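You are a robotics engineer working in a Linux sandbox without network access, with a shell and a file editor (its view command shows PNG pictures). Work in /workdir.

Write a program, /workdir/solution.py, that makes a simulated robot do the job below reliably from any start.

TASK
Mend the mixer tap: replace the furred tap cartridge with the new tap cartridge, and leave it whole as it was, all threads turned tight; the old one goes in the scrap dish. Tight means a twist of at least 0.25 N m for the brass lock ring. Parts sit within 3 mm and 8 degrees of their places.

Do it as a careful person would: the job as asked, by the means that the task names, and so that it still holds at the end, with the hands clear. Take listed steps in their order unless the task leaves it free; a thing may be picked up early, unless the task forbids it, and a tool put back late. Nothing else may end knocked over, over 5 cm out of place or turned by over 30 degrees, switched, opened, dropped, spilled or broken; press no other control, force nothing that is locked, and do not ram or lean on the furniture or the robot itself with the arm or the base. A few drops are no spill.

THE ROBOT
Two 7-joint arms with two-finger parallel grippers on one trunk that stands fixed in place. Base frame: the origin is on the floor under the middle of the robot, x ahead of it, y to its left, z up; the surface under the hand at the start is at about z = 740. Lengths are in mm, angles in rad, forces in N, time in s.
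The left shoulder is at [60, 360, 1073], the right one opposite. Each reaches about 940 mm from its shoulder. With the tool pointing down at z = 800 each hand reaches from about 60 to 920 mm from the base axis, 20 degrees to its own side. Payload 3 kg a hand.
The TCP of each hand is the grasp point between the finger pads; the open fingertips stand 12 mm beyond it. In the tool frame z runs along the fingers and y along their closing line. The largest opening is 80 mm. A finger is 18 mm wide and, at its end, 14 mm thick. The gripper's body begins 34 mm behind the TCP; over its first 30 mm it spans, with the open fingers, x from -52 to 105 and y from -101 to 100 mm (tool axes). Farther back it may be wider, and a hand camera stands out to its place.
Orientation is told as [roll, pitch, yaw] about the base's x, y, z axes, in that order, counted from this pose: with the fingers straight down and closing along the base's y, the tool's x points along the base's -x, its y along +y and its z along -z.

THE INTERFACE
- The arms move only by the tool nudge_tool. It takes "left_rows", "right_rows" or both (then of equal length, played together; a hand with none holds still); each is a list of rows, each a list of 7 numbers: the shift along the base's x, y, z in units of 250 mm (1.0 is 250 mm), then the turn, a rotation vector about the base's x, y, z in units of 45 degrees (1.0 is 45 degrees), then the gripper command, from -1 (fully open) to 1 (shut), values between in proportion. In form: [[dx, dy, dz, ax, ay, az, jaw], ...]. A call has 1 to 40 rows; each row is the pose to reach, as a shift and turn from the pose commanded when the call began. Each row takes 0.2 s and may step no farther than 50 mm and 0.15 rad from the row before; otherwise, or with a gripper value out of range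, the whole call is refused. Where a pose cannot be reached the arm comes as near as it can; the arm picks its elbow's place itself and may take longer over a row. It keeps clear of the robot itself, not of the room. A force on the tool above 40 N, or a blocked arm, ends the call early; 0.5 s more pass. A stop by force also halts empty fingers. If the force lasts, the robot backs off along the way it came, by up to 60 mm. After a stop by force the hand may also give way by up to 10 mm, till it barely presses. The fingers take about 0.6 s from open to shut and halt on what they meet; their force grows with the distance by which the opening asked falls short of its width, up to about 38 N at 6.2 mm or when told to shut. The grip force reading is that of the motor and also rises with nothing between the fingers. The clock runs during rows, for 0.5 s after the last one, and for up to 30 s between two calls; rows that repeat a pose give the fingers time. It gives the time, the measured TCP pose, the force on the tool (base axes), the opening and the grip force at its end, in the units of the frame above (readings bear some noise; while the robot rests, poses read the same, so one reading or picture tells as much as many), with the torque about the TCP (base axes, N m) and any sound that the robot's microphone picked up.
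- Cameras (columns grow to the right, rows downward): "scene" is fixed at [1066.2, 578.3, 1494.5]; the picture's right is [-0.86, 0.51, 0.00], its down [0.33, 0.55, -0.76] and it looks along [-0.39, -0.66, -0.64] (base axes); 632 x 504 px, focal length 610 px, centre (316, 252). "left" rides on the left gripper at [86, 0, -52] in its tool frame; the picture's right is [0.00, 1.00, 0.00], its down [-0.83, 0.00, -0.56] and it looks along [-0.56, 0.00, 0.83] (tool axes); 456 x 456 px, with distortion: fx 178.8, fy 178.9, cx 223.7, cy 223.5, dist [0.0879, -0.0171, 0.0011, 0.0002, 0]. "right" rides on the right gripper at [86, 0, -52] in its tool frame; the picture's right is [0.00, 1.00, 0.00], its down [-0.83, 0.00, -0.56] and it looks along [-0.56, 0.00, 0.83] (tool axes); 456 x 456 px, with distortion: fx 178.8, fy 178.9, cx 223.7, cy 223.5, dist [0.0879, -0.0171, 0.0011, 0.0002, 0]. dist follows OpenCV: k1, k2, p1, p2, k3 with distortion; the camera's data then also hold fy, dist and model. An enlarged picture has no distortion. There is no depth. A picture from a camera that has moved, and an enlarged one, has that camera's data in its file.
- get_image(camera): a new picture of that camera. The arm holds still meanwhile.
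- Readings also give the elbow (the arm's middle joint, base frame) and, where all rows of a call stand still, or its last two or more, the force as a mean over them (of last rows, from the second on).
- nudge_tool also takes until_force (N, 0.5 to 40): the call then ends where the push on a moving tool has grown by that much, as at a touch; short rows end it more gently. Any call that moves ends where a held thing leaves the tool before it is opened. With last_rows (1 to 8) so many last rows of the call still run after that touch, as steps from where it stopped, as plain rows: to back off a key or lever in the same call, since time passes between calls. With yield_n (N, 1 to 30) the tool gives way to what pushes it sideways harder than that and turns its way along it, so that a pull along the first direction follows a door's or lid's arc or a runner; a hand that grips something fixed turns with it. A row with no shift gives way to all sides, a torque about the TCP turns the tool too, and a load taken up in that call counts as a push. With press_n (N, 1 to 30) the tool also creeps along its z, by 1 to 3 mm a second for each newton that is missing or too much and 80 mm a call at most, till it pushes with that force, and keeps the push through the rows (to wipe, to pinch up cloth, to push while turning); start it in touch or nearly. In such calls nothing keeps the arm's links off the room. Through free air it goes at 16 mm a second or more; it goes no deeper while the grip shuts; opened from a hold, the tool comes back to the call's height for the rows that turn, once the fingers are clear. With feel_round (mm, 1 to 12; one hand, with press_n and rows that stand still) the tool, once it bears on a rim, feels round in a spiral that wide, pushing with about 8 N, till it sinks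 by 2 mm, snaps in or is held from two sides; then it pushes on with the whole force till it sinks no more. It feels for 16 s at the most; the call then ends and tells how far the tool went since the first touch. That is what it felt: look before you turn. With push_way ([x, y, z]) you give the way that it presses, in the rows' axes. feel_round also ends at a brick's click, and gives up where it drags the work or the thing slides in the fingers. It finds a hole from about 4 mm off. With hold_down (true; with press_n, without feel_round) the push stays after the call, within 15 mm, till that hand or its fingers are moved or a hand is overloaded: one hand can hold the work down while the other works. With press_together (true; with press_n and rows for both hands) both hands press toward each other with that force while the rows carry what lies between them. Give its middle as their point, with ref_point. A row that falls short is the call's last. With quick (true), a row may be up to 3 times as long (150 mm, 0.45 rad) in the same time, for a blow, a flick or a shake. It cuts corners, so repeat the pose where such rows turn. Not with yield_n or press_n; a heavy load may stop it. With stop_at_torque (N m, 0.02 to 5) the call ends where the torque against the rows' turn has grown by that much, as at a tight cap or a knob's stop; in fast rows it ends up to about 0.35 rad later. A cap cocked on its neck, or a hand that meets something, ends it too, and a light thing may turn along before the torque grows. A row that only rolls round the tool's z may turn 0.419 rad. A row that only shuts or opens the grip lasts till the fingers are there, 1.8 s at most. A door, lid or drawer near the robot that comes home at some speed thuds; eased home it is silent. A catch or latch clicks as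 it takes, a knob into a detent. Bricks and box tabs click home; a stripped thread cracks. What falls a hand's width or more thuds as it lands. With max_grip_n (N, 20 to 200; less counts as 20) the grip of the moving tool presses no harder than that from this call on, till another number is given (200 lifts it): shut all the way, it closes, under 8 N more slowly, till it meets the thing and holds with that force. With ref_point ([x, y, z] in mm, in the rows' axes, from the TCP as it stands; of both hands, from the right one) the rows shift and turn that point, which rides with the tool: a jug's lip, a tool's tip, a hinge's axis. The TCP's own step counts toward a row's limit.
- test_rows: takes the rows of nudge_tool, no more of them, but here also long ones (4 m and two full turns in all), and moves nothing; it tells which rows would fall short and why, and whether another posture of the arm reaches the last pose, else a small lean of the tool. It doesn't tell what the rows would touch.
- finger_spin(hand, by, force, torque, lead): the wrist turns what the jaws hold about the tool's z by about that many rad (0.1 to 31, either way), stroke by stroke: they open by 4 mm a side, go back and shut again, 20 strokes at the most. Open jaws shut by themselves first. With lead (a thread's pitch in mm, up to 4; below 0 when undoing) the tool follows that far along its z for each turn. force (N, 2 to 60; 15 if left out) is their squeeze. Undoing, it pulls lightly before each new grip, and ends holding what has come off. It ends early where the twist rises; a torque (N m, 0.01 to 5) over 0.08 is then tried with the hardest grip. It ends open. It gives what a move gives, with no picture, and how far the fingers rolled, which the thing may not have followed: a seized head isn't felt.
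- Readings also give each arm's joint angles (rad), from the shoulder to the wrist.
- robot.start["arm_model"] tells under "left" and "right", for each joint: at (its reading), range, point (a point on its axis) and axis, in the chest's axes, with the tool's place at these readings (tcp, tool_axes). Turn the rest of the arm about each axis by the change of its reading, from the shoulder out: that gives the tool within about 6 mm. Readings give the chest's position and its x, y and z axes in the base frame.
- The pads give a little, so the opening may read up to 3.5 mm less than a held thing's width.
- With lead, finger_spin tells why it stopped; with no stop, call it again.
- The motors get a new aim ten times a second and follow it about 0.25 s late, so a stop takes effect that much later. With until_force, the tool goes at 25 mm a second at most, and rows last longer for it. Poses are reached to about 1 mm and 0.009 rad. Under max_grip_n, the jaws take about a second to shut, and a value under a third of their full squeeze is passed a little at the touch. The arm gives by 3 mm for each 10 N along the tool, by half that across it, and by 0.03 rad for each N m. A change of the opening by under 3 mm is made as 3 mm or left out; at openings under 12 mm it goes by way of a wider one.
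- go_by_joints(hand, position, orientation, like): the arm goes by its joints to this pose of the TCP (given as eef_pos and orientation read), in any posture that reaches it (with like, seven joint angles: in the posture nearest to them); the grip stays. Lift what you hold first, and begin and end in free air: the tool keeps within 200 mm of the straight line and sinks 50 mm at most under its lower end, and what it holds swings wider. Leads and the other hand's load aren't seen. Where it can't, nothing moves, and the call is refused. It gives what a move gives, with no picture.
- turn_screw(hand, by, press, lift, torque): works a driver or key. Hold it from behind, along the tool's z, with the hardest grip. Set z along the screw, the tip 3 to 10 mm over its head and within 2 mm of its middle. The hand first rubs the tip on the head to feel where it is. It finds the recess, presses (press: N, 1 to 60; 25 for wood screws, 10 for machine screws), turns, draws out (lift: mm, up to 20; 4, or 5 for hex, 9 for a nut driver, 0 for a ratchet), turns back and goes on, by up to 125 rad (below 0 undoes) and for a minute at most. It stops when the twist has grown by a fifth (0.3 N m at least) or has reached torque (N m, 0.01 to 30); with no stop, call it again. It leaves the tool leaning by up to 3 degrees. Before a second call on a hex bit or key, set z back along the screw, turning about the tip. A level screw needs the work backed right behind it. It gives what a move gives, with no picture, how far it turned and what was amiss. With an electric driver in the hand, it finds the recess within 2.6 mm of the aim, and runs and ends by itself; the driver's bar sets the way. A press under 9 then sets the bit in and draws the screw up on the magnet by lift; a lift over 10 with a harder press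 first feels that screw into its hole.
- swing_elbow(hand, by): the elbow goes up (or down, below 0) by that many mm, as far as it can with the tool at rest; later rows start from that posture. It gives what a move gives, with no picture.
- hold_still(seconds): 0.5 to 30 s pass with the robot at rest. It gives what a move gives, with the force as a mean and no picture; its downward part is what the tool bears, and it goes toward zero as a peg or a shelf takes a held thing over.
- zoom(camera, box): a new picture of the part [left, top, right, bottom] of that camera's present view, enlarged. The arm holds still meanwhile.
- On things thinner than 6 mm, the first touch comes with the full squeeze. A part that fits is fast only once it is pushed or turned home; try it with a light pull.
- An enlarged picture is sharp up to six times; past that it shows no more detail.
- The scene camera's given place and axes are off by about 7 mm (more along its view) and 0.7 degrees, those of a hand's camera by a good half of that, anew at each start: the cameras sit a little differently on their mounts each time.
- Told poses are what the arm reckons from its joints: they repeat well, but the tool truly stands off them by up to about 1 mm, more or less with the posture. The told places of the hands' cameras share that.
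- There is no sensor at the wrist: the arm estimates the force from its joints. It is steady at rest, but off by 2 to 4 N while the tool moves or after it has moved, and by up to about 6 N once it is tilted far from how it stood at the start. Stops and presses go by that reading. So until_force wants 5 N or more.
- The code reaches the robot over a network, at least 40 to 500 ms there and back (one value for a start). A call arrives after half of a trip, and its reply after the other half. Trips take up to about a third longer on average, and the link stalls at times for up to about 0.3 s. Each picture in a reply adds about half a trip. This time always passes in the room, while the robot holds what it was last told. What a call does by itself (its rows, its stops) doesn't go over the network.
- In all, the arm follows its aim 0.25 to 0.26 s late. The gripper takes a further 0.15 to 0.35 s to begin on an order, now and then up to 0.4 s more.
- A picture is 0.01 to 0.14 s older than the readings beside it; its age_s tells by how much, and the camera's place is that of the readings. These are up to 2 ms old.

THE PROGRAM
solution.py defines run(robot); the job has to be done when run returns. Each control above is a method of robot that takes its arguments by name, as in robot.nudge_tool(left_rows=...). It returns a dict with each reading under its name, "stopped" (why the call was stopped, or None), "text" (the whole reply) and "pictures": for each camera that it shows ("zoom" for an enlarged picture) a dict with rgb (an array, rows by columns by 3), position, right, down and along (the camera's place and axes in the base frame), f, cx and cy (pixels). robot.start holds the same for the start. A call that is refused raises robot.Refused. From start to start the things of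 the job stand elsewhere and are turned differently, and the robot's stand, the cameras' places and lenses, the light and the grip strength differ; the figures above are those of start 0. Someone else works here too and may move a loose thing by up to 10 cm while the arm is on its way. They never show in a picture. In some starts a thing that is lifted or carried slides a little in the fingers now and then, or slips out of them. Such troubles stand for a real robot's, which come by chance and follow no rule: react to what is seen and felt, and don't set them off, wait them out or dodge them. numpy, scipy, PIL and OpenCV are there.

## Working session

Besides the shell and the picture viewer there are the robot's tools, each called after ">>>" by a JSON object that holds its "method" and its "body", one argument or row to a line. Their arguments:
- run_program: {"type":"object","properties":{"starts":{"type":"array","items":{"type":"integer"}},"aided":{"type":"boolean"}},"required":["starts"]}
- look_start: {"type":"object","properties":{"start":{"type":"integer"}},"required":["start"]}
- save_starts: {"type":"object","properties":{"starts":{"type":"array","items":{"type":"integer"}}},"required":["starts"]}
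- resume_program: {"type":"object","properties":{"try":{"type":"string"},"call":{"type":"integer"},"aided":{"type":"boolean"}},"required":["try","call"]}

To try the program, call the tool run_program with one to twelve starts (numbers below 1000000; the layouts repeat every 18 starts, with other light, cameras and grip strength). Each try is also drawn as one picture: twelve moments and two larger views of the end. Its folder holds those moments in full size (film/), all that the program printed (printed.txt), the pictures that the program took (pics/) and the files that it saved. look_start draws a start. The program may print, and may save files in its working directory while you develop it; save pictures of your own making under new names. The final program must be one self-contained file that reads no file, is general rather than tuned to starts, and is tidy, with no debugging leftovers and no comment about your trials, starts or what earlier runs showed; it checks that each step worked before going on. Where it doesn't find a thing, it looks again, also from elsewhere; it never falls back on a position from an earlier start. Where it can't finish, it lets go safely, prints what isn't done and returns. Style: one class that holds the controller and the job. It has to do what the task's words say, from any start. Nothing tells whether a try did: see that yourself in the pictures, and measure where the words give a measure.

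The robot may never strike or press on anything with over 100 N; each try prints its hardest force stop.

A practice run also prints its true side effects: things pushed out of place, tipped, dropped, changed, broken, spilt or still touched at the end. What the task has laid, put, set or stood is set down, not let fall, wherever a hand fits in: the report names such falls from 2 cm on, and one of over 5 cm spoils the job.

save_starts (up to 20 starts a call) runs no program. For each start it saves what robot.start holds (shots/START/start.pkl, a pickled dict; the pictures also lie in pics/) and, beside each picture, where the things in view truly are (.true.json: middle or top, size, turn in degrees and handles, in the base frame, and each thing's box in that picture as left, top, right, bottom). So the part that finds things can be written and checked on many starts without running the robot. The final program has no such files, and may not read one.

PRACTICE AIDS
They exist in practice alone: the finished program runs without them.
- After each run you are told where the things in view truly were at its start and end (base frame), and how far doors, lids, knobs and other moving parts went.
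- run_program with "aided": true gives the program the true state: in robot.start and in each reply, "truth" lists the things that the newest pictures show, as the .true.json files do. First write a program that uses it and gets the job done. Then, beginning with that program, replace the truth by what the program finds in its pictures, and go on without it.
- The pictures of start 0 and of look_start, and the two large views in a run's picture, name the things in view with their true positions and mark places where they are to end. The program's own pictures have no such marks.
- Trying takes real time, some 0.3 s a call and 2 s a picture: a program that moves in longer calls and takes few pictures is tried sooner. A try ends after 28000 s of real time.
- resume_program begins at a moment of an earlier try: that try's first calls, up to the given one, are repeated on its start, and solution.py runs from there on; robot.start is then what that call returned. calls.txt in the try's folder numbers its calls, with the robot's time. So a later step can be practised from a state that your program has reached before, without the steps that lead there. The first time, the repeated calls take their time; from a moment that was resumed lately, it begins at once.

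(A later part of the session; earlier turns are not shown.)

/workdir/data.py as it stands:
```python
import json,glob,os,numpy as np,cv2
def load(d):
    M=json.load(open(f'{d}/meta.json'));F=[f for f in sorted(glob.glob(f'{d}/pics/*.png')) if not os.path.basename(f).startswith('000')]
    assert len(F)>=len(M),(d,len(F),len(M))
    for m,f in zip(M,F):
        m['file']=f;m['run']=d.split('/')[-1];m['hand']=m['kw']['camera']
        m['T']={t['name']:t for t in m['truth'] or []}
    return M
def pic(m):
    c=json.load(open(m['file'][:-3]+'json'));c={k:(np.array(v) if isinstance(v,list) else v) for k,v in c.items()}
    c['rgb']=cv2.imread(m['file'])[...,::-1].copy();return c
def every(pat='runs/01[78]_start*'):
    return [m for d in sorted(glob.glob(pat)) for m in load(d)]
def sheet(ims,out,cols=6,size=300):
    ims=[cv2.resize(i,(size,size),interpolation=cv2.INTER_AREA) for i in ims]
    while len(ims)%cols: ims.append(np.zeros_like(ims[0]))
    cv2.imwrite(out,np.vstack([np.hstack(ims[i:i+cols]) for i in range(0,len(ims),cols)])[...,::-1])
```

View /workdir/tmp/m.png

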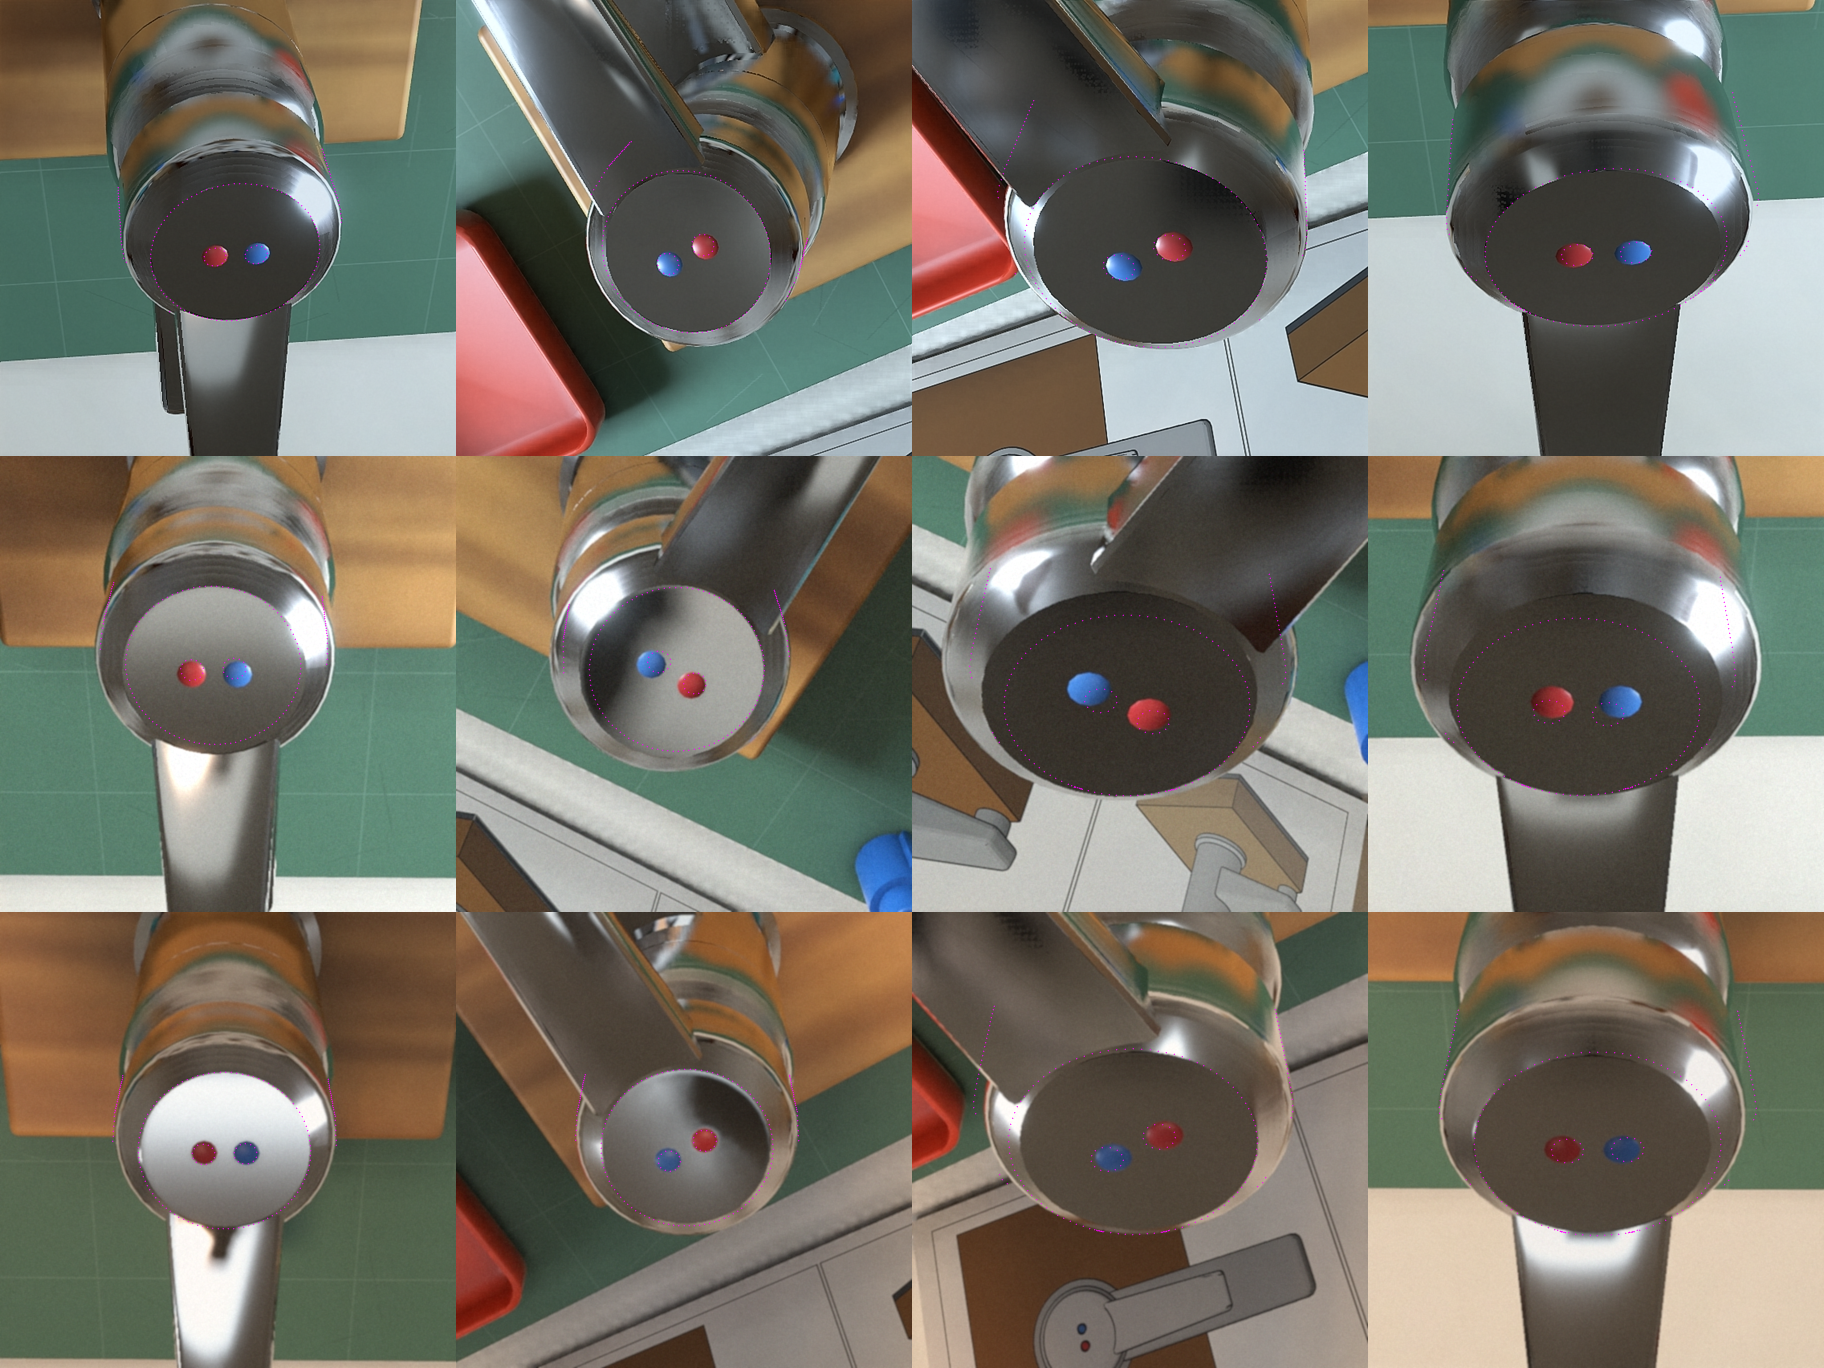

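```bash
cd /workdir && ls && wc -l core.py aided.py vis.py data.py && cat core.py
```

```text
aided.py
arm.py
core.py
data.py
dev
lib.py
lv.sh
mont.py
off.py
pics
runs
shots
solution.py
start0
t1.py
t2.py
t3.py
t4.py
t5.py
tmp
tv.py
v1.py
vis.py
  525 core.py
  107 aided.py
  135 vis.py
   17 data.py
  784 total
"""Mends a mixer tap: strips it, swaps the cartridge and builds it up again."""
from collections import namedtuple

import cv2
import numpy as np
from scipy.optimize import least_squares
from scipy.spatial.transform import Rotation

HANDS = ("left", "right")
UP = np.array([0.0, 0.0, 1.0])
TOOL_DOWN = Rotation.from_matrix(np.diag([-1.0, 1.0, -1.0]))
TABLE_Z, MAT_Z, DISH_FLOOR_Z = 740.0, 752.0, 756.0
CARRY_Z, HIGH_Z = 965.0, 1080.0

# Sizes in mm. seat: height of the part's foot on the tap; hold: height of the grip over that foot.
Part = namedtuple("Part", "seat height hold width opening")
PARTS = {
    "lever": Part(894.0, 25.0, 13.5, 42.3, 66.0),
    "dome": Part(863.0, 27.0, 13.5, 46.9, 70.0),
    "ring": Part(865.0, 17.0, 13.5, 40.0, 60.0),
    "old cartridge": Part(849.0, 62.0, 44.0, 16.8, 42.0),
    "new cartridge": Part(849.0, 62.0, 44.0, 16.8, 42.0),
}
THREAD_PITCH = 1.5

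# What each thing takes up about its own foot: x from, x to, y from, y to, top.
BULK = {
    "tap": [(-62, 62, -72, 72, 31), (-27, 130, -27, 27, 175)],
    "dish": [(-51, 51, -51, 51, 23), (-20, 20, -20, 20, 68)],
    "lever": [(-22, 76, -22, 22, 33)],
    "dome": [(-24, 24, -24, 24, 28)],
    "ring": [(-21, 21, -21, 21, 18)],
    "old cartridge": [(-15, 15, -15, 15, 63)],
    "new cartridge": [(-15, 15, -15, 15, 63)],
}
# The leaflet leans back from its foot: half its width, how far back its top edge lies, and how high.
LEAFLET_HALF, LEAFLET_BACK, LEAFLET_RISE = 210.0, 153.0, 265.0

Place = namedtuple("Place", "foot yaw")


def spin(angle):
    """The turn about the vertical."""
    return Rotation.from_rotvec(UP * angle)


def local(points, place):
    """Points as seen from a place."""
    return spin(-place.yaw).apply(points - place.foot)


def wrap(angle, period=2 * np.pi):
    """The angle nearest to zero among those a whole number of periods away."""
    return (angle + period / 2) % period - period / 2


class TapMender:
    """The controller of both arms and the job that it does."""

    def __init__(self, robot):
        self.robot = robot
        self.now = robot.start
        self.opening = {hand: 80.0 for hand in HANDS}
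        self.aim = {hand: (self.tcp(hand), self.turn(hand)) for hand in HANDS}
        self.places = {}
        self.leaflet = None
        self.axis = {}
        model = robot.start["arm_model"]
        chest = np.array(robot.start["chest position"])
        self.shoulder = {hand: chest + model[hand]["point"][0] for hand in HANDS}
        self.roll_sign = {hand: -np.sign(np.dot(model[hand]["axis"][6], model[hand]["tool_axes"][2]))
                          for hand in HANDS}
        self.roll_range = {hand: np.sort(self.roll_sign[hand] * np.array(model[hand]["range"][6]))
                           for hand in HANDS}
        joints = np.array(model["left"]["point"])
        self.upper_arm = np.linalg.norm(joints[3] - joints[0])
        self.forearm = np.linalg.norm(joints[4] - joints[3])
        to_tcp = np.array(model["left"]["tcp"]) - joints[4]
        self.wrist_length = np.dot(to_tcp, model["left"]["tool_axes"][2])
        self.wrist_offset = np.sqrt(to_tcp @ to_tcp - self.wrist_length ** 2)

    # ------------------------------------------------------------------ readings

    def tcp(self, hand):
        return np.array(self.now[hand + "_eef_pos"], float)

    def turn(self, hand):
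        return Rotation.from_euler("xyz", self.now[hand + "_orientation"])

    def width(self, hand):
        return self.now[hand + "_gripper_width"]

    def bearing(self, hand, point):
        """The direction in which the arm has to stretch toward a point."""
        way = point[:2] - self.shoulder[hand][:2]
        return np.arctan2(way[1], way[0])

    def yaw(self, hand):
        """The hand's turn about the vertical, counted on through whole turns by the last joint."""
        rough = self.bearing(hand, self.tcp(hand)) + self.roll_sign[hand] * self.now[hand + "_joint angles"][6]
        x, y, z, w = self.turn(hand).as_quat()
        return rough + wrap(2 * np.arctan2(z, w) - rough)

    # ------------------------------------------------------------------ reach and clearance

    def wrist(self, hand, point, lean=0.0):
        """Where the wrist is with the TCP at a point and the fingers leaning outward."""
        angle = self.bearing(hand, point)
        out = np.array([np.cos(angle), np.sin(angle), 0.0])
        along = out * np.sin(lean) - UP * np.cos(lean)
        return point - self.wrist_length * along - self.wrist_offset * (out * np.cos(lean) + UP * np.sin(lean))

    def slack(self, hand, point, lean=0.0):
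        """How much farther the arm could comfortably stretch."""
        stretch = np.linalg.norm(self.wrist(hand, point, lean) - self.shoulder[hand])
        return self.upper_arm + self.forearm - 10.0 - stretch

    def lean(self, hand, point):
        """The least outward lean of the fingers with which the hand reaches a point."""
        for lean in np.arange(0.0, 0.6, 0.01):
            if self.slack(hand, point, lean) >= 0:
                angle = self.bearing(hand, point)
                return Rotation.from_rotvec(lean * np.array([np.sin(angle), -np.cos(angle), 0.0]))
        raise RuntimeError(f"the {hand} hand cannot reach {np.round(point)}")

    def yaw_range(self, hand, point):
        return self.bearing(hand, point) + self.roll_range[hand] + [0.35, -0.35]

    def usable_yaw(self, hand, point, yaw, period=2 * np.pi):
        """The yaw nearest to straight ahead that equals the given one and that the wrist allows, or None."""
        low, high = self.yaw_range(hand, point)
        options = [option for option in wrap(yaw, period) + period * np.arange(-2, 3) if low <= option <= high]
        return min(options, key=abs) if options else None

    def forearm_clearance(self, hand, point):
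        """Distance from the middle of the forearm to the leaflet's top edge, with the elbow up."""
        shoulder, wrist = self.shoulder[hand], self.wrist(hand, point)
        span = min(np.linalg.norm(wrist - shoulder), self.upper_arm + self.forearm - 1.0)
        along = (wrist - shoulder) / np.linalg.norm(wrist - shoulder)
        across = UP - along * along[2]
        ahead = (span ** 2 + self.upper_arm ** 2 - self.forearm ** 2) / (2 * span)
        elbow = shoulder + along * ahead + across / np.linalg.norm(across) * np.sqrt(self.upper_arm ** 2 - ahead ** 2)
        x, y, z = local(np.linspace(elbow, wrist, 20), self.leaflet).T
        return np.linalg.norm([x + LEAFLET_BACK, np.maximum(np.abs(y) - LEAFLET_HALF, 0), z - LEAFLET_RISE], axis=0).min()

    def skyline(self, points, ignore, margin):
        """The height of whatever stands within a margin of each point."""
        x, y, _ = local(points, self.leaflet).T
        rise = (margin - x) / LEAFLET_BACK
        tops = np.where((rise > 0) & (np.abs(y) < LEAFLET_HALF + margin),
                        TABLE_Z + np.minimum(rise, 1) * LEAFLET_RISE, 0.0)
        tops = np.maximum(tops, self.clutter(points, margin))
        for name, place in self.places.items():
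            if name != ignore:
                x, y, _ = local(points, place).T
                for x0, x1, y0, y1, top in BULK[name]:
                    near = np.hypot(x - np.clip(x, x0, x1), y - np.clip(y, y0, y1)) <= margin
                    tops = np.where(near, np.maximum(tops, place.foot[2] + top), tops)
        return tops

    def hand_fits(self, point, turn, opening, ignore=None, margin=10.0):
        """Whether fingers and gripper body keep a margin from everything in this pose."""
        body = [(x, y, -31.0) for x in np.linspace(-32, 32, 5) for y in np.linspace(-101, 101, 15)]
        body += [(x, y, -31.0) for x in np.linspace(-52, 105, 12) for y in (-24, -8, 8, 24)]
        fingers = [(x, side * (opening / 2 + y), 12.0) for x in (-9, 9) for side in (-1, 1) for y in (0, 14)]
        points = point + (turn * TOOL_DOWN).apply(body + fingers)
        return bool(np.all(points[:, 2] > self.skyline(points, ignore, margin)))

    # ------------------------------------------------------------------ moving

    def nudge(self, hand, shift=(0, 0, 0), turn=(0, 0, 0), pace=40.0, swing=0.14, rest=0, **options):
        """Shifts and turns the hand from its commanded pose; returns whether something stopped it."""
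        shift, turn = np.asarray(shift, float), np.asarray(turn, float)
        count = int(np.clip(np.ceil(max(np.linalg.norm(shift) / pace, np.linalg.norm(turn) / swing)), 1, 40 - rest))
        step = np.r_[shift / 250.0, turn / (np.pi / 4)] / count
        jaw = 1.0 - self.opening[hand] / 40.0
        rows = [(step * min(row, count)).tolist() + [jaw] for row in range(1, count + rest + 1)]
        self.now = self.robot.nudge_tool(**{hand + "_rows": rows}, **options)
        stopped = self.now["stopped"] is not None
        point, attitude = self.aim[hand]
        if not stopped:
            self.aim[hand] = (point + shift, Rotation.from_rotvec(turn) * attitude)
        elif "on the row's line" in self.now["text"] and not turn.any():
            self.aim[hand] = (point + shift * np.dot(self.tcp(hand) - point, shift) / np.dot(shift, shift), attitude)
        else:
            self.aim[hand] = (self.tcp(hand), self.turn(hand))
        return stopped

    def jaws(self, hand, opening):
        self.opening[hand] = opening
        self.nudge(hand)
        return self.width(hand)

    def is_at_aim(self, hand):
        """Whether the unloaded hand stands where it was sent; if not, its aim is reckoned anew from the readings."""
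        point, attitude = self.aim[hand]
        if np.abs(point - self.tcp(hand)).max() < 1.6 and (attitude * self.turn(hand).inv()).magnitude() < 0.025:
            return True
        self.aim[hand] = (self.tcp(hand), self.turn(hand))
        return False

    def move(self, hand, point, turn, pace=40.0):
        """Goes straight through free air to a pose."""
        for _ in range(3):
            start, attitude = self.aim[hand]
            if self.nudge(hand, point - start, (turn * attitude.inv()).as_rotvec(), pace):
                raise RuntimeError(f"the {hand} hand was stopped: {self.now['stopped']}")
            if self.is_at_aim(hand):
                return
        if np.linalg.norm(point - self.tcp(hand)) > 4.0:
            raise RuntimeError(f"the {hand} hand did not get to {np.round(point)}")

    def rise(self, hand, by, pace=25.0):
        """Goes straight up out of a contact into free air."""
        self.nudge(hand, UP * by, pace=pace)
        self.is_at_aim(hand)

    def go(self, hand, point, yaw):
        """As move, with the fingers as nearly straight down as the reach allows."""
        here, now = self.tcp(hand), self.yaw(hand)
        if abs(yaw - now) > 2.8:
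            self.go(hand, (here + point) / 2, (now + yaw) / 2)
        self.move(hand, point, self.lean(hand, point) * spin(yaw))

    def travel(self, hand, point, yaw):
        """Goes up, across over everything on the table, and down to a pose."""
        here = self.tcp(hand)
        if np.linalg.norm(point[:2] - here[:2]) > 25.0 or abs(yaw - self.yaw(hand)) > 0.3:
            if here[2] < CARRY_Z - 15:
                self.go(hand, np.r_[here[:2], CARRY_Z], self.yaw(hand))
            if here[2] > HIGH_Z - 10 and point[2] < HIGH_Z - 10:
                self.go(hand, self.gateway(hand, point), yaw)
            if point[2] < CARRY_Z - 15:
                self.go(hand, np.r_[point[:2], CARRY_Z], yaw)
        self.go(hand, point, yaw)

    def gateway(self, hand, point):
        """The point high over the leaflet, as near above the given one as an upright hand reaches."""
        gate = np.r_[point[:2], HIGH_Z]
        angle = self.bearing(hand, point)
        return gate + min(self.slack(hand, gate), 0.0) * np.array([np.cos(angle), np.sin(angle), 0.0])

    def withdraw(self, hand):
        """Takes the hand up and back to its own side, out of the other's way and of the camera's view."""
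        here = self.tcp(hand)
        rest = self.shoulder[hand] * [1, 1.3, 0] + [400.0, 0.0, HIGH_Z + 30.0]
        if np.linalg.norm(here - rest) < 20:
            return
        if here[2] < CARRY_Z - 10:
            self.go(hand, np.r_[here[:2], CARRY_Z], self.yaw(hand))
        if here[2] < HIGH_Z - 10:
            self.go(hand, self.gateway(hand, here), self.yaw(hand))
        self.go(hand, rest, 0.0)

    def lower(self, hand, height, expected=None, force=6.0):
        """Lowers the hand to a height or to a touch; an early touch is tried again. Returns whether it touched."""
        expected = height if expected is None else expected
        for attempt in range(4):
            before = self.tcp(hand)[2]
            if not self.nudge(hand, UP * (height - self.aim[hand][0][2]), pace=5.0, until_force=force):
                return False
            if self.tcp(hand)[2] < expected + 1.5 or (attempt and before - self.tcp(hand)[2] < 1.5):
                break
        return True

    def roll(self, hand, angle, lead=0.0, swing=0.4, **options):
        """Turns the upright hand about its own axis, following a thread of the given pitch."""
        return self.nudge(hand, UP * lead * angle / (2 * np.pi), self.aim[hand][1].apply(UP) * angle, swing=swing, **options)

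    # ------------------------------------------------------------------ handling

    def on_axis(self, hand, height):
        return np.r_[self.axis[hand][:2], height]

    def holds(self, hand, name):
        return abs(self.width(hand) - PARTS[name].width) < 2.5

    def grip(self, hand, name):
        self.jaws(hand, 0.0)
        if not self.holds(hand, name):
            raise RuntimeError(f"the {name} is not in the grip (width {self.width(hand)})")

    def grip_yaws(self, hand, name, place, yaws):
        """Those of the yaws at which the hand fits round a part standing at a place."""
        part = PARTS[name]
        point = place.foot + UP * part.hold
        usable = [self.usable_yaw(hand, point, yaw) for yaw in yaws]
        return [yaw for yaw in usable if yaw is not None and self.hand_fits(point, spin(yaw), part.opening, name)]

    def free_place(self, hand, name):
        """A bare spot near the tap where this hand can set a part down and fetch it again."""
        tap = self.places["tap"]
        spots = []
        for offset in [(x, y, 0) for x in range(-200, 181, 15) for y in range(-510, 511, 15)]:
            foot = tap.foot + spin(tap.yaw).apply(offset)
            ground = self.ground(foot)
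            if ground is not None:
                foot[2] = ground
                point = foot + UP * PARTS[name].hold
                clearance = self.forearm_clearance(hand, point)
                if self.slack(hand, point) > 5 and clearance > 75:
                    spots.append((np.linalg.norm(offset) + 8 * max(100 - clearance, 0), foot))
        for _, foot in sorted(spots, key=lambda spot: spot[0]):
            for yaw in tap.yaw + np.array([0, np.pi / 2, -np.pi / 2]):
                place = Place(foot, yaw)
                if self.has_room(name, place) and self.grip_yaws(hand, name, place, [yaw]):
                    return place
        raise RuntimeError(f"there is no free place for the {name}")

    def has_room(self, name, place):
        """Whether a part at this place would stand well apart from everything else."""
        x0, x1, y0, y1, _ = BULK[name][0]
        outline = [(x, y, 0) for x in np.linspace(x0, x1, 5) for y in (y0, 0, y1)]
        return not self.skyline(place.foot + spin(place.yaw).apply(outline), name, 18.0).any()

    def set_down(self, hand, name, place, yaw):
        part = PARTS[name]
        point = place.foot + UP * part.hold
        self.travel(hand, point + UP * 22, yaw)
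        self.snapshot(hand, name, 'down')
        if not self.holds(hand, name):
            raise RuntimeError(f"the {name} slipped out")
        self.lower(hand, point[2] - 3, point[2])
        self.places[name] = Place(np.r_[self.tcp(hand)[:2], place.foot[2]], place.yaw)
        self.jaws(hand, part.opening)
        self.rise(hand, 50)

    def park(self, hand, name):
        place = self.free_place(hand, name)
        self.set_down(hand, name, place, self.usable_yaw(hand, place.foot, place.yaw))

    def fetch(self, hand, name):
        """Picks a part up from the table; returns the hand's yaw relative to the part's."""
        part = PARTS[name]
        self.opening[hand] = part.opening
        for _ in range(5):
            place = self.places[name]
            turns = [0] if name == "lever" else [0, np.pi / 2, -np.pi / 2, np.pi]
            if name == "new cartridge":
                turns = np.array([side * np.pi / 2 + off for off in (0, .25, -.25, .5, -.5, .8, -.8, 1.2, -1.2, 1.57) for side in (1, -1)])
                yaws = sorted(self.grip_yaws(hand, name, place, place.yaw + turns[:2]), key=abs) or self.grip_yaws(hand, name, place, place.yaw + turns)
            else:
                yaws = self.grip_yaws(hand, name, place, place.yaw + np.array(turns))
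            if not yaws:
                raise RuntimeError(f"no room for the hand at the {name}")
            self.travel(hand, place.foot + UP * (part.height + 45), yaws[0])
            seen = self.places[name] = self.find(hand, name, place)
            if np.linalg.norm(seen.foot - place.foot) < 6:
                break
        point = seen.foot + UP * part.hold
        self.go(hand, point + UP * 25, yaws[0])
        if self.lower(hand, point[2]) and self.tcp(hand)[2] > point[2] + 3:
            raise RuntimeError(f"the fingers met something at the {name}")
        self.grip(hand, name)
        del self.places[name]
        self.rise(hand, 40, pace=15.0)
        self.snapshot(hand, name, 'up')
        return self.yaw(hand) - seen.yaw

    def over_tap(self, hand, name, height, yaw):
        self.travel(hand, self.on_axis(hand, height), yaw)
        self.axis[hand] = self.find_on_tap(hand, name)

    def reach_for(self, hand, name, yaw):
        """Grips a part that sits on the tap."""
        part = PARTS[name]
        self.opening[hand] = part.opening
        self.over_tap(hand, name, 955.0, yaw)
        point = self.on_axis(hand, part.seat + part.hold)
        self.move(hand, point + UP * 25, self.lean(hand, point + UP * 45) * spin(yaw))
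        if self.lower(hand, point[2]) and self.tcp(hand)[2] > point[2] + 3:
            raise RuntimeError(f"the fingers met something at the {name}")
        self.grip(hand, name)

    def pull_off(self, hand, name):
        part = PARTS[name]
        self.reach_for(hand, name, self.places["tap"].yaw)
        self.nudge(hand, UP * 12, pace=1.5, rest=2)
        if self.now[hand + "_ft_force"][2] < -12:
            print("LIFTED", name, self.now[hand + "_ft_force"], self.tcp(hand))
            self.nudge(hand, UP * -12, pace=1.5)
            raise RuntimeError("the tap lifts")
        self.nudge(hand, UP * (917 + part.hold - self.tcp(hand)[2]), pace=8.0)
        self.snapshot(hand, name, 'off')
        if not self.holds(hand, name):
            raise RuntimeError(f"the {name} did not come off")

    def unscrew_ring(self, hand):
        low, high = self.yaw_range(hand, self.axis[hand])
        stroke = min(high - low, 4.8)
        self.reach_for(hand, "ring", low)
        height, turned = PARTS["ring"].seat + PARTS["ring"].hold, 0.0
        while True:
            if not turned:
                self.roll(hand, 0.6, THREAD_PITCH, swing=0.1)
            self.roll(hand, stroke - (0.0 if turned else 0.6), THREAD_PITCH, swing=0.3)
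            turned += stroke
            if turned > 15.0:
                before = self.tcp(hand)[2]
                held = self.nudge(hand, UP * 5, pace=1.0, until_force=6.0)
                if not held:
                    break
                self.nudge(hand, UP * (before - self.tcp(hand)[2]))
            if turned > 40.0:
                raise RuntimeError("the lock ring does not come off")
            self.jaws(hand, 54.0)
            self.roll(hand, -stroke)
            self.move(hand, self.on_axis(hand, height + THREAD_PITCH * min(turned, 19.0) / (2 * np.pi)), spin(low))
            self.grip(hand, "ring")
        self.nudge(hand, UP * (931 - self.tcp(hand)[2]), pace=8.0)
        self.snapshot(hand, "ring", 'off')

    def scrap_old_cartridge(self, hand):
        name = "old cartridge"
        self.reach_for(hand, name, self.places["tap"].yaw)
        self.nudge(hand, UP * 36, pace=3.0)
        self.snapshot(hand, name, 'off')
        dish = self.places["dish"]
        self.travel(hand, np.r_[dish.foot[:2], CARRY_Z], 0.0)
        dish = self.places["dish"] = self.find(hand, "dish", dish)
        place = Place(np.r_[dish.foot[:2], DISH_FLOOR_Z], 0.0)
        yaws = [yaw for yaw in (0, 0.8, -0.8, np.pi / 2, -np.pi / 2)
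                if self.hand_fits(place.foot + UP * PARTS[name].hold, spin(yaw), PARTS[name].opening, "dish")]
        self.set_down(hand, name, place, yaws[0])

    def bring(self, hand, name, yaw, height):
        """Carries a held part over the tap and lines it up just above a height."""
        self.over_tap(hand, "under " + name, CARRY_Z, yaw)
        self.snapshot(hand, name, 'on')
        if not self.holds(hand, name):
            raise RuntimeError(f"the {name} slipped out")
        point = self.on_axis(hand, height)
        lean = self.lean(hand, point)
        self.move(hand, point + lean.apply(UP) * PARTS[name].hold * [1, 1, 0], lean * spin(yaw))

    def seat(self, hand, height):
        """Lowers a held part to its rest; where it bears on a rim, feels for the way in."""
        self.lower(hand, height - 4, height)
        if self.tcp(hand)[2] > height + 4.0:
            self.nudge(hand, rest=2, press_n=10.0, feel_round=3.0)

    def fit_cartridge(self, hand):
        name = "new cartridge"
        part = PARTS[name]
        offset = self.fetch(hand, name)
        yaw = self.usable_yaw(hand, self.axis[hand], self.places["tap"].yaw + np.pi / 2 + offset, np.pi)
        self.bring(hand, name, yaw, 875 + part.hold + 12)
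        self.seat(hand, 866 + part.hold)
        self.nudge(hand, self.on_axis(hand, 860 + part.hold) - self.aim[hand][0], pace=2.0, until_force=12.0)
        self.seat(hand, part.seat + part.hold)
        self.snapshot(hand, name, 'in')
        self.jaws(hand, part.opening)
        self.rise(hand, 45)

    def screw_ring_on(self, hand):
        part = PARTS["ring"]
        self.fetch(hand, "ring")
        low, high = self.yaw_range(hand, self.axis[hand])
        stroke = min(high - low, 4.8)
        self.bring(hand, "ring", high, 912 + part.hold + 5)
        self.seat(hand, part.seat + part.hold + 4.5)
        turned = 0.0
        while turned < 40:
            start = self.yaw(hand)
            stopped = self.roll(hand, -stroke, THREAD_PITCH, swing=0.25 if turned < 12 else 0.12, stop_at_torque=0.35)
            turned += start - self.yaw(hand)
            if stopped:
                for _ in range(8):
                    if self.now[hand + "_torque"][2] > 0.6:
                        break
                    self.roll(hand, -0.08, THREAD_PITCH, rest=2)
            twist = self.now[hand + "_torque"][2]
            self.jaws(hand, 54.0)
            self.nudge(hand, rest=2)
            twist -= self.now[hand + "_torque"][2]
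            if stopped: print("turned", round(turned, 2), "twist", round(twist, 2), end=" | ")
            if twist > 0.36:
                break
            self.roll(hand, high - self.yaw(hand))
            self.move(hand, self.on_axis(hand, part.seat + part.hold + max(4.5 - THREAD_PITCH * turned / (2 * np.pi), 0)), spin(high))
            self.grip(hand, "ring")
        self.rise(hand, 60)

    def press_on(self, hand, name):
        part = PARTS[name]
        offset = self.fetch(hand, name)
        yaw = self.places["tap"].yaw + (offset if name == "lever" else 0.0)
        self.bring(hand, name, wrap(yaw), 912 + part.hold + 5)
        self.seat(hand, part.seat + part.hold + 1)
        self.jaws(hand, part.opening)
        top = part.seat + part.height + 12.0
        self.rise(hand, 40)
        self.opening[hand] = 23.0 if name == "dome" else 0.0
        self.move(hand, self.on_axis(hand, top + 14), spin(wrap(yaw)))
        self.nudge(hand, UP * -45, pace=4.0, until_force=32.0)
        print(name, "pressed", self.tcp(hand), "snap" in self.now["text"], end=" | ")
        self.rise(hand, 45)

    # ------------------------------------------------------------------ the job

    def mend(self):
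        for hand in HANDS:
            self.withdraw(hand)
        self.survey()
        tap = self.places["tap"]
        main = "left" if self.slack("left", tap.foot + UP * 180) >= 0 else "right"
        other = HANDS[main == "left"]
        self.calibrate(other)
        self.withdraw(other)
        self.calibrate(main)
        for name in ("lever", "dome"):
            self.pull_off(main, name)
            self.park(main, name)
        self.unscrew_ring(main)
        self.park(main, "ring")
        self.withdraw("right")
        self.scrap_old_cartridge("left")
        self.withdraw("left")
        self.fit_cartridge("right")
        self.withdraw(other)
        self.screw_ring_on(main)
        self.press_on(main, "dome")
        self.press_on(main, "lever")
        self.over_tap(main, "lever", 960.0, tap.yaw)
        self.withdraw(main)
```

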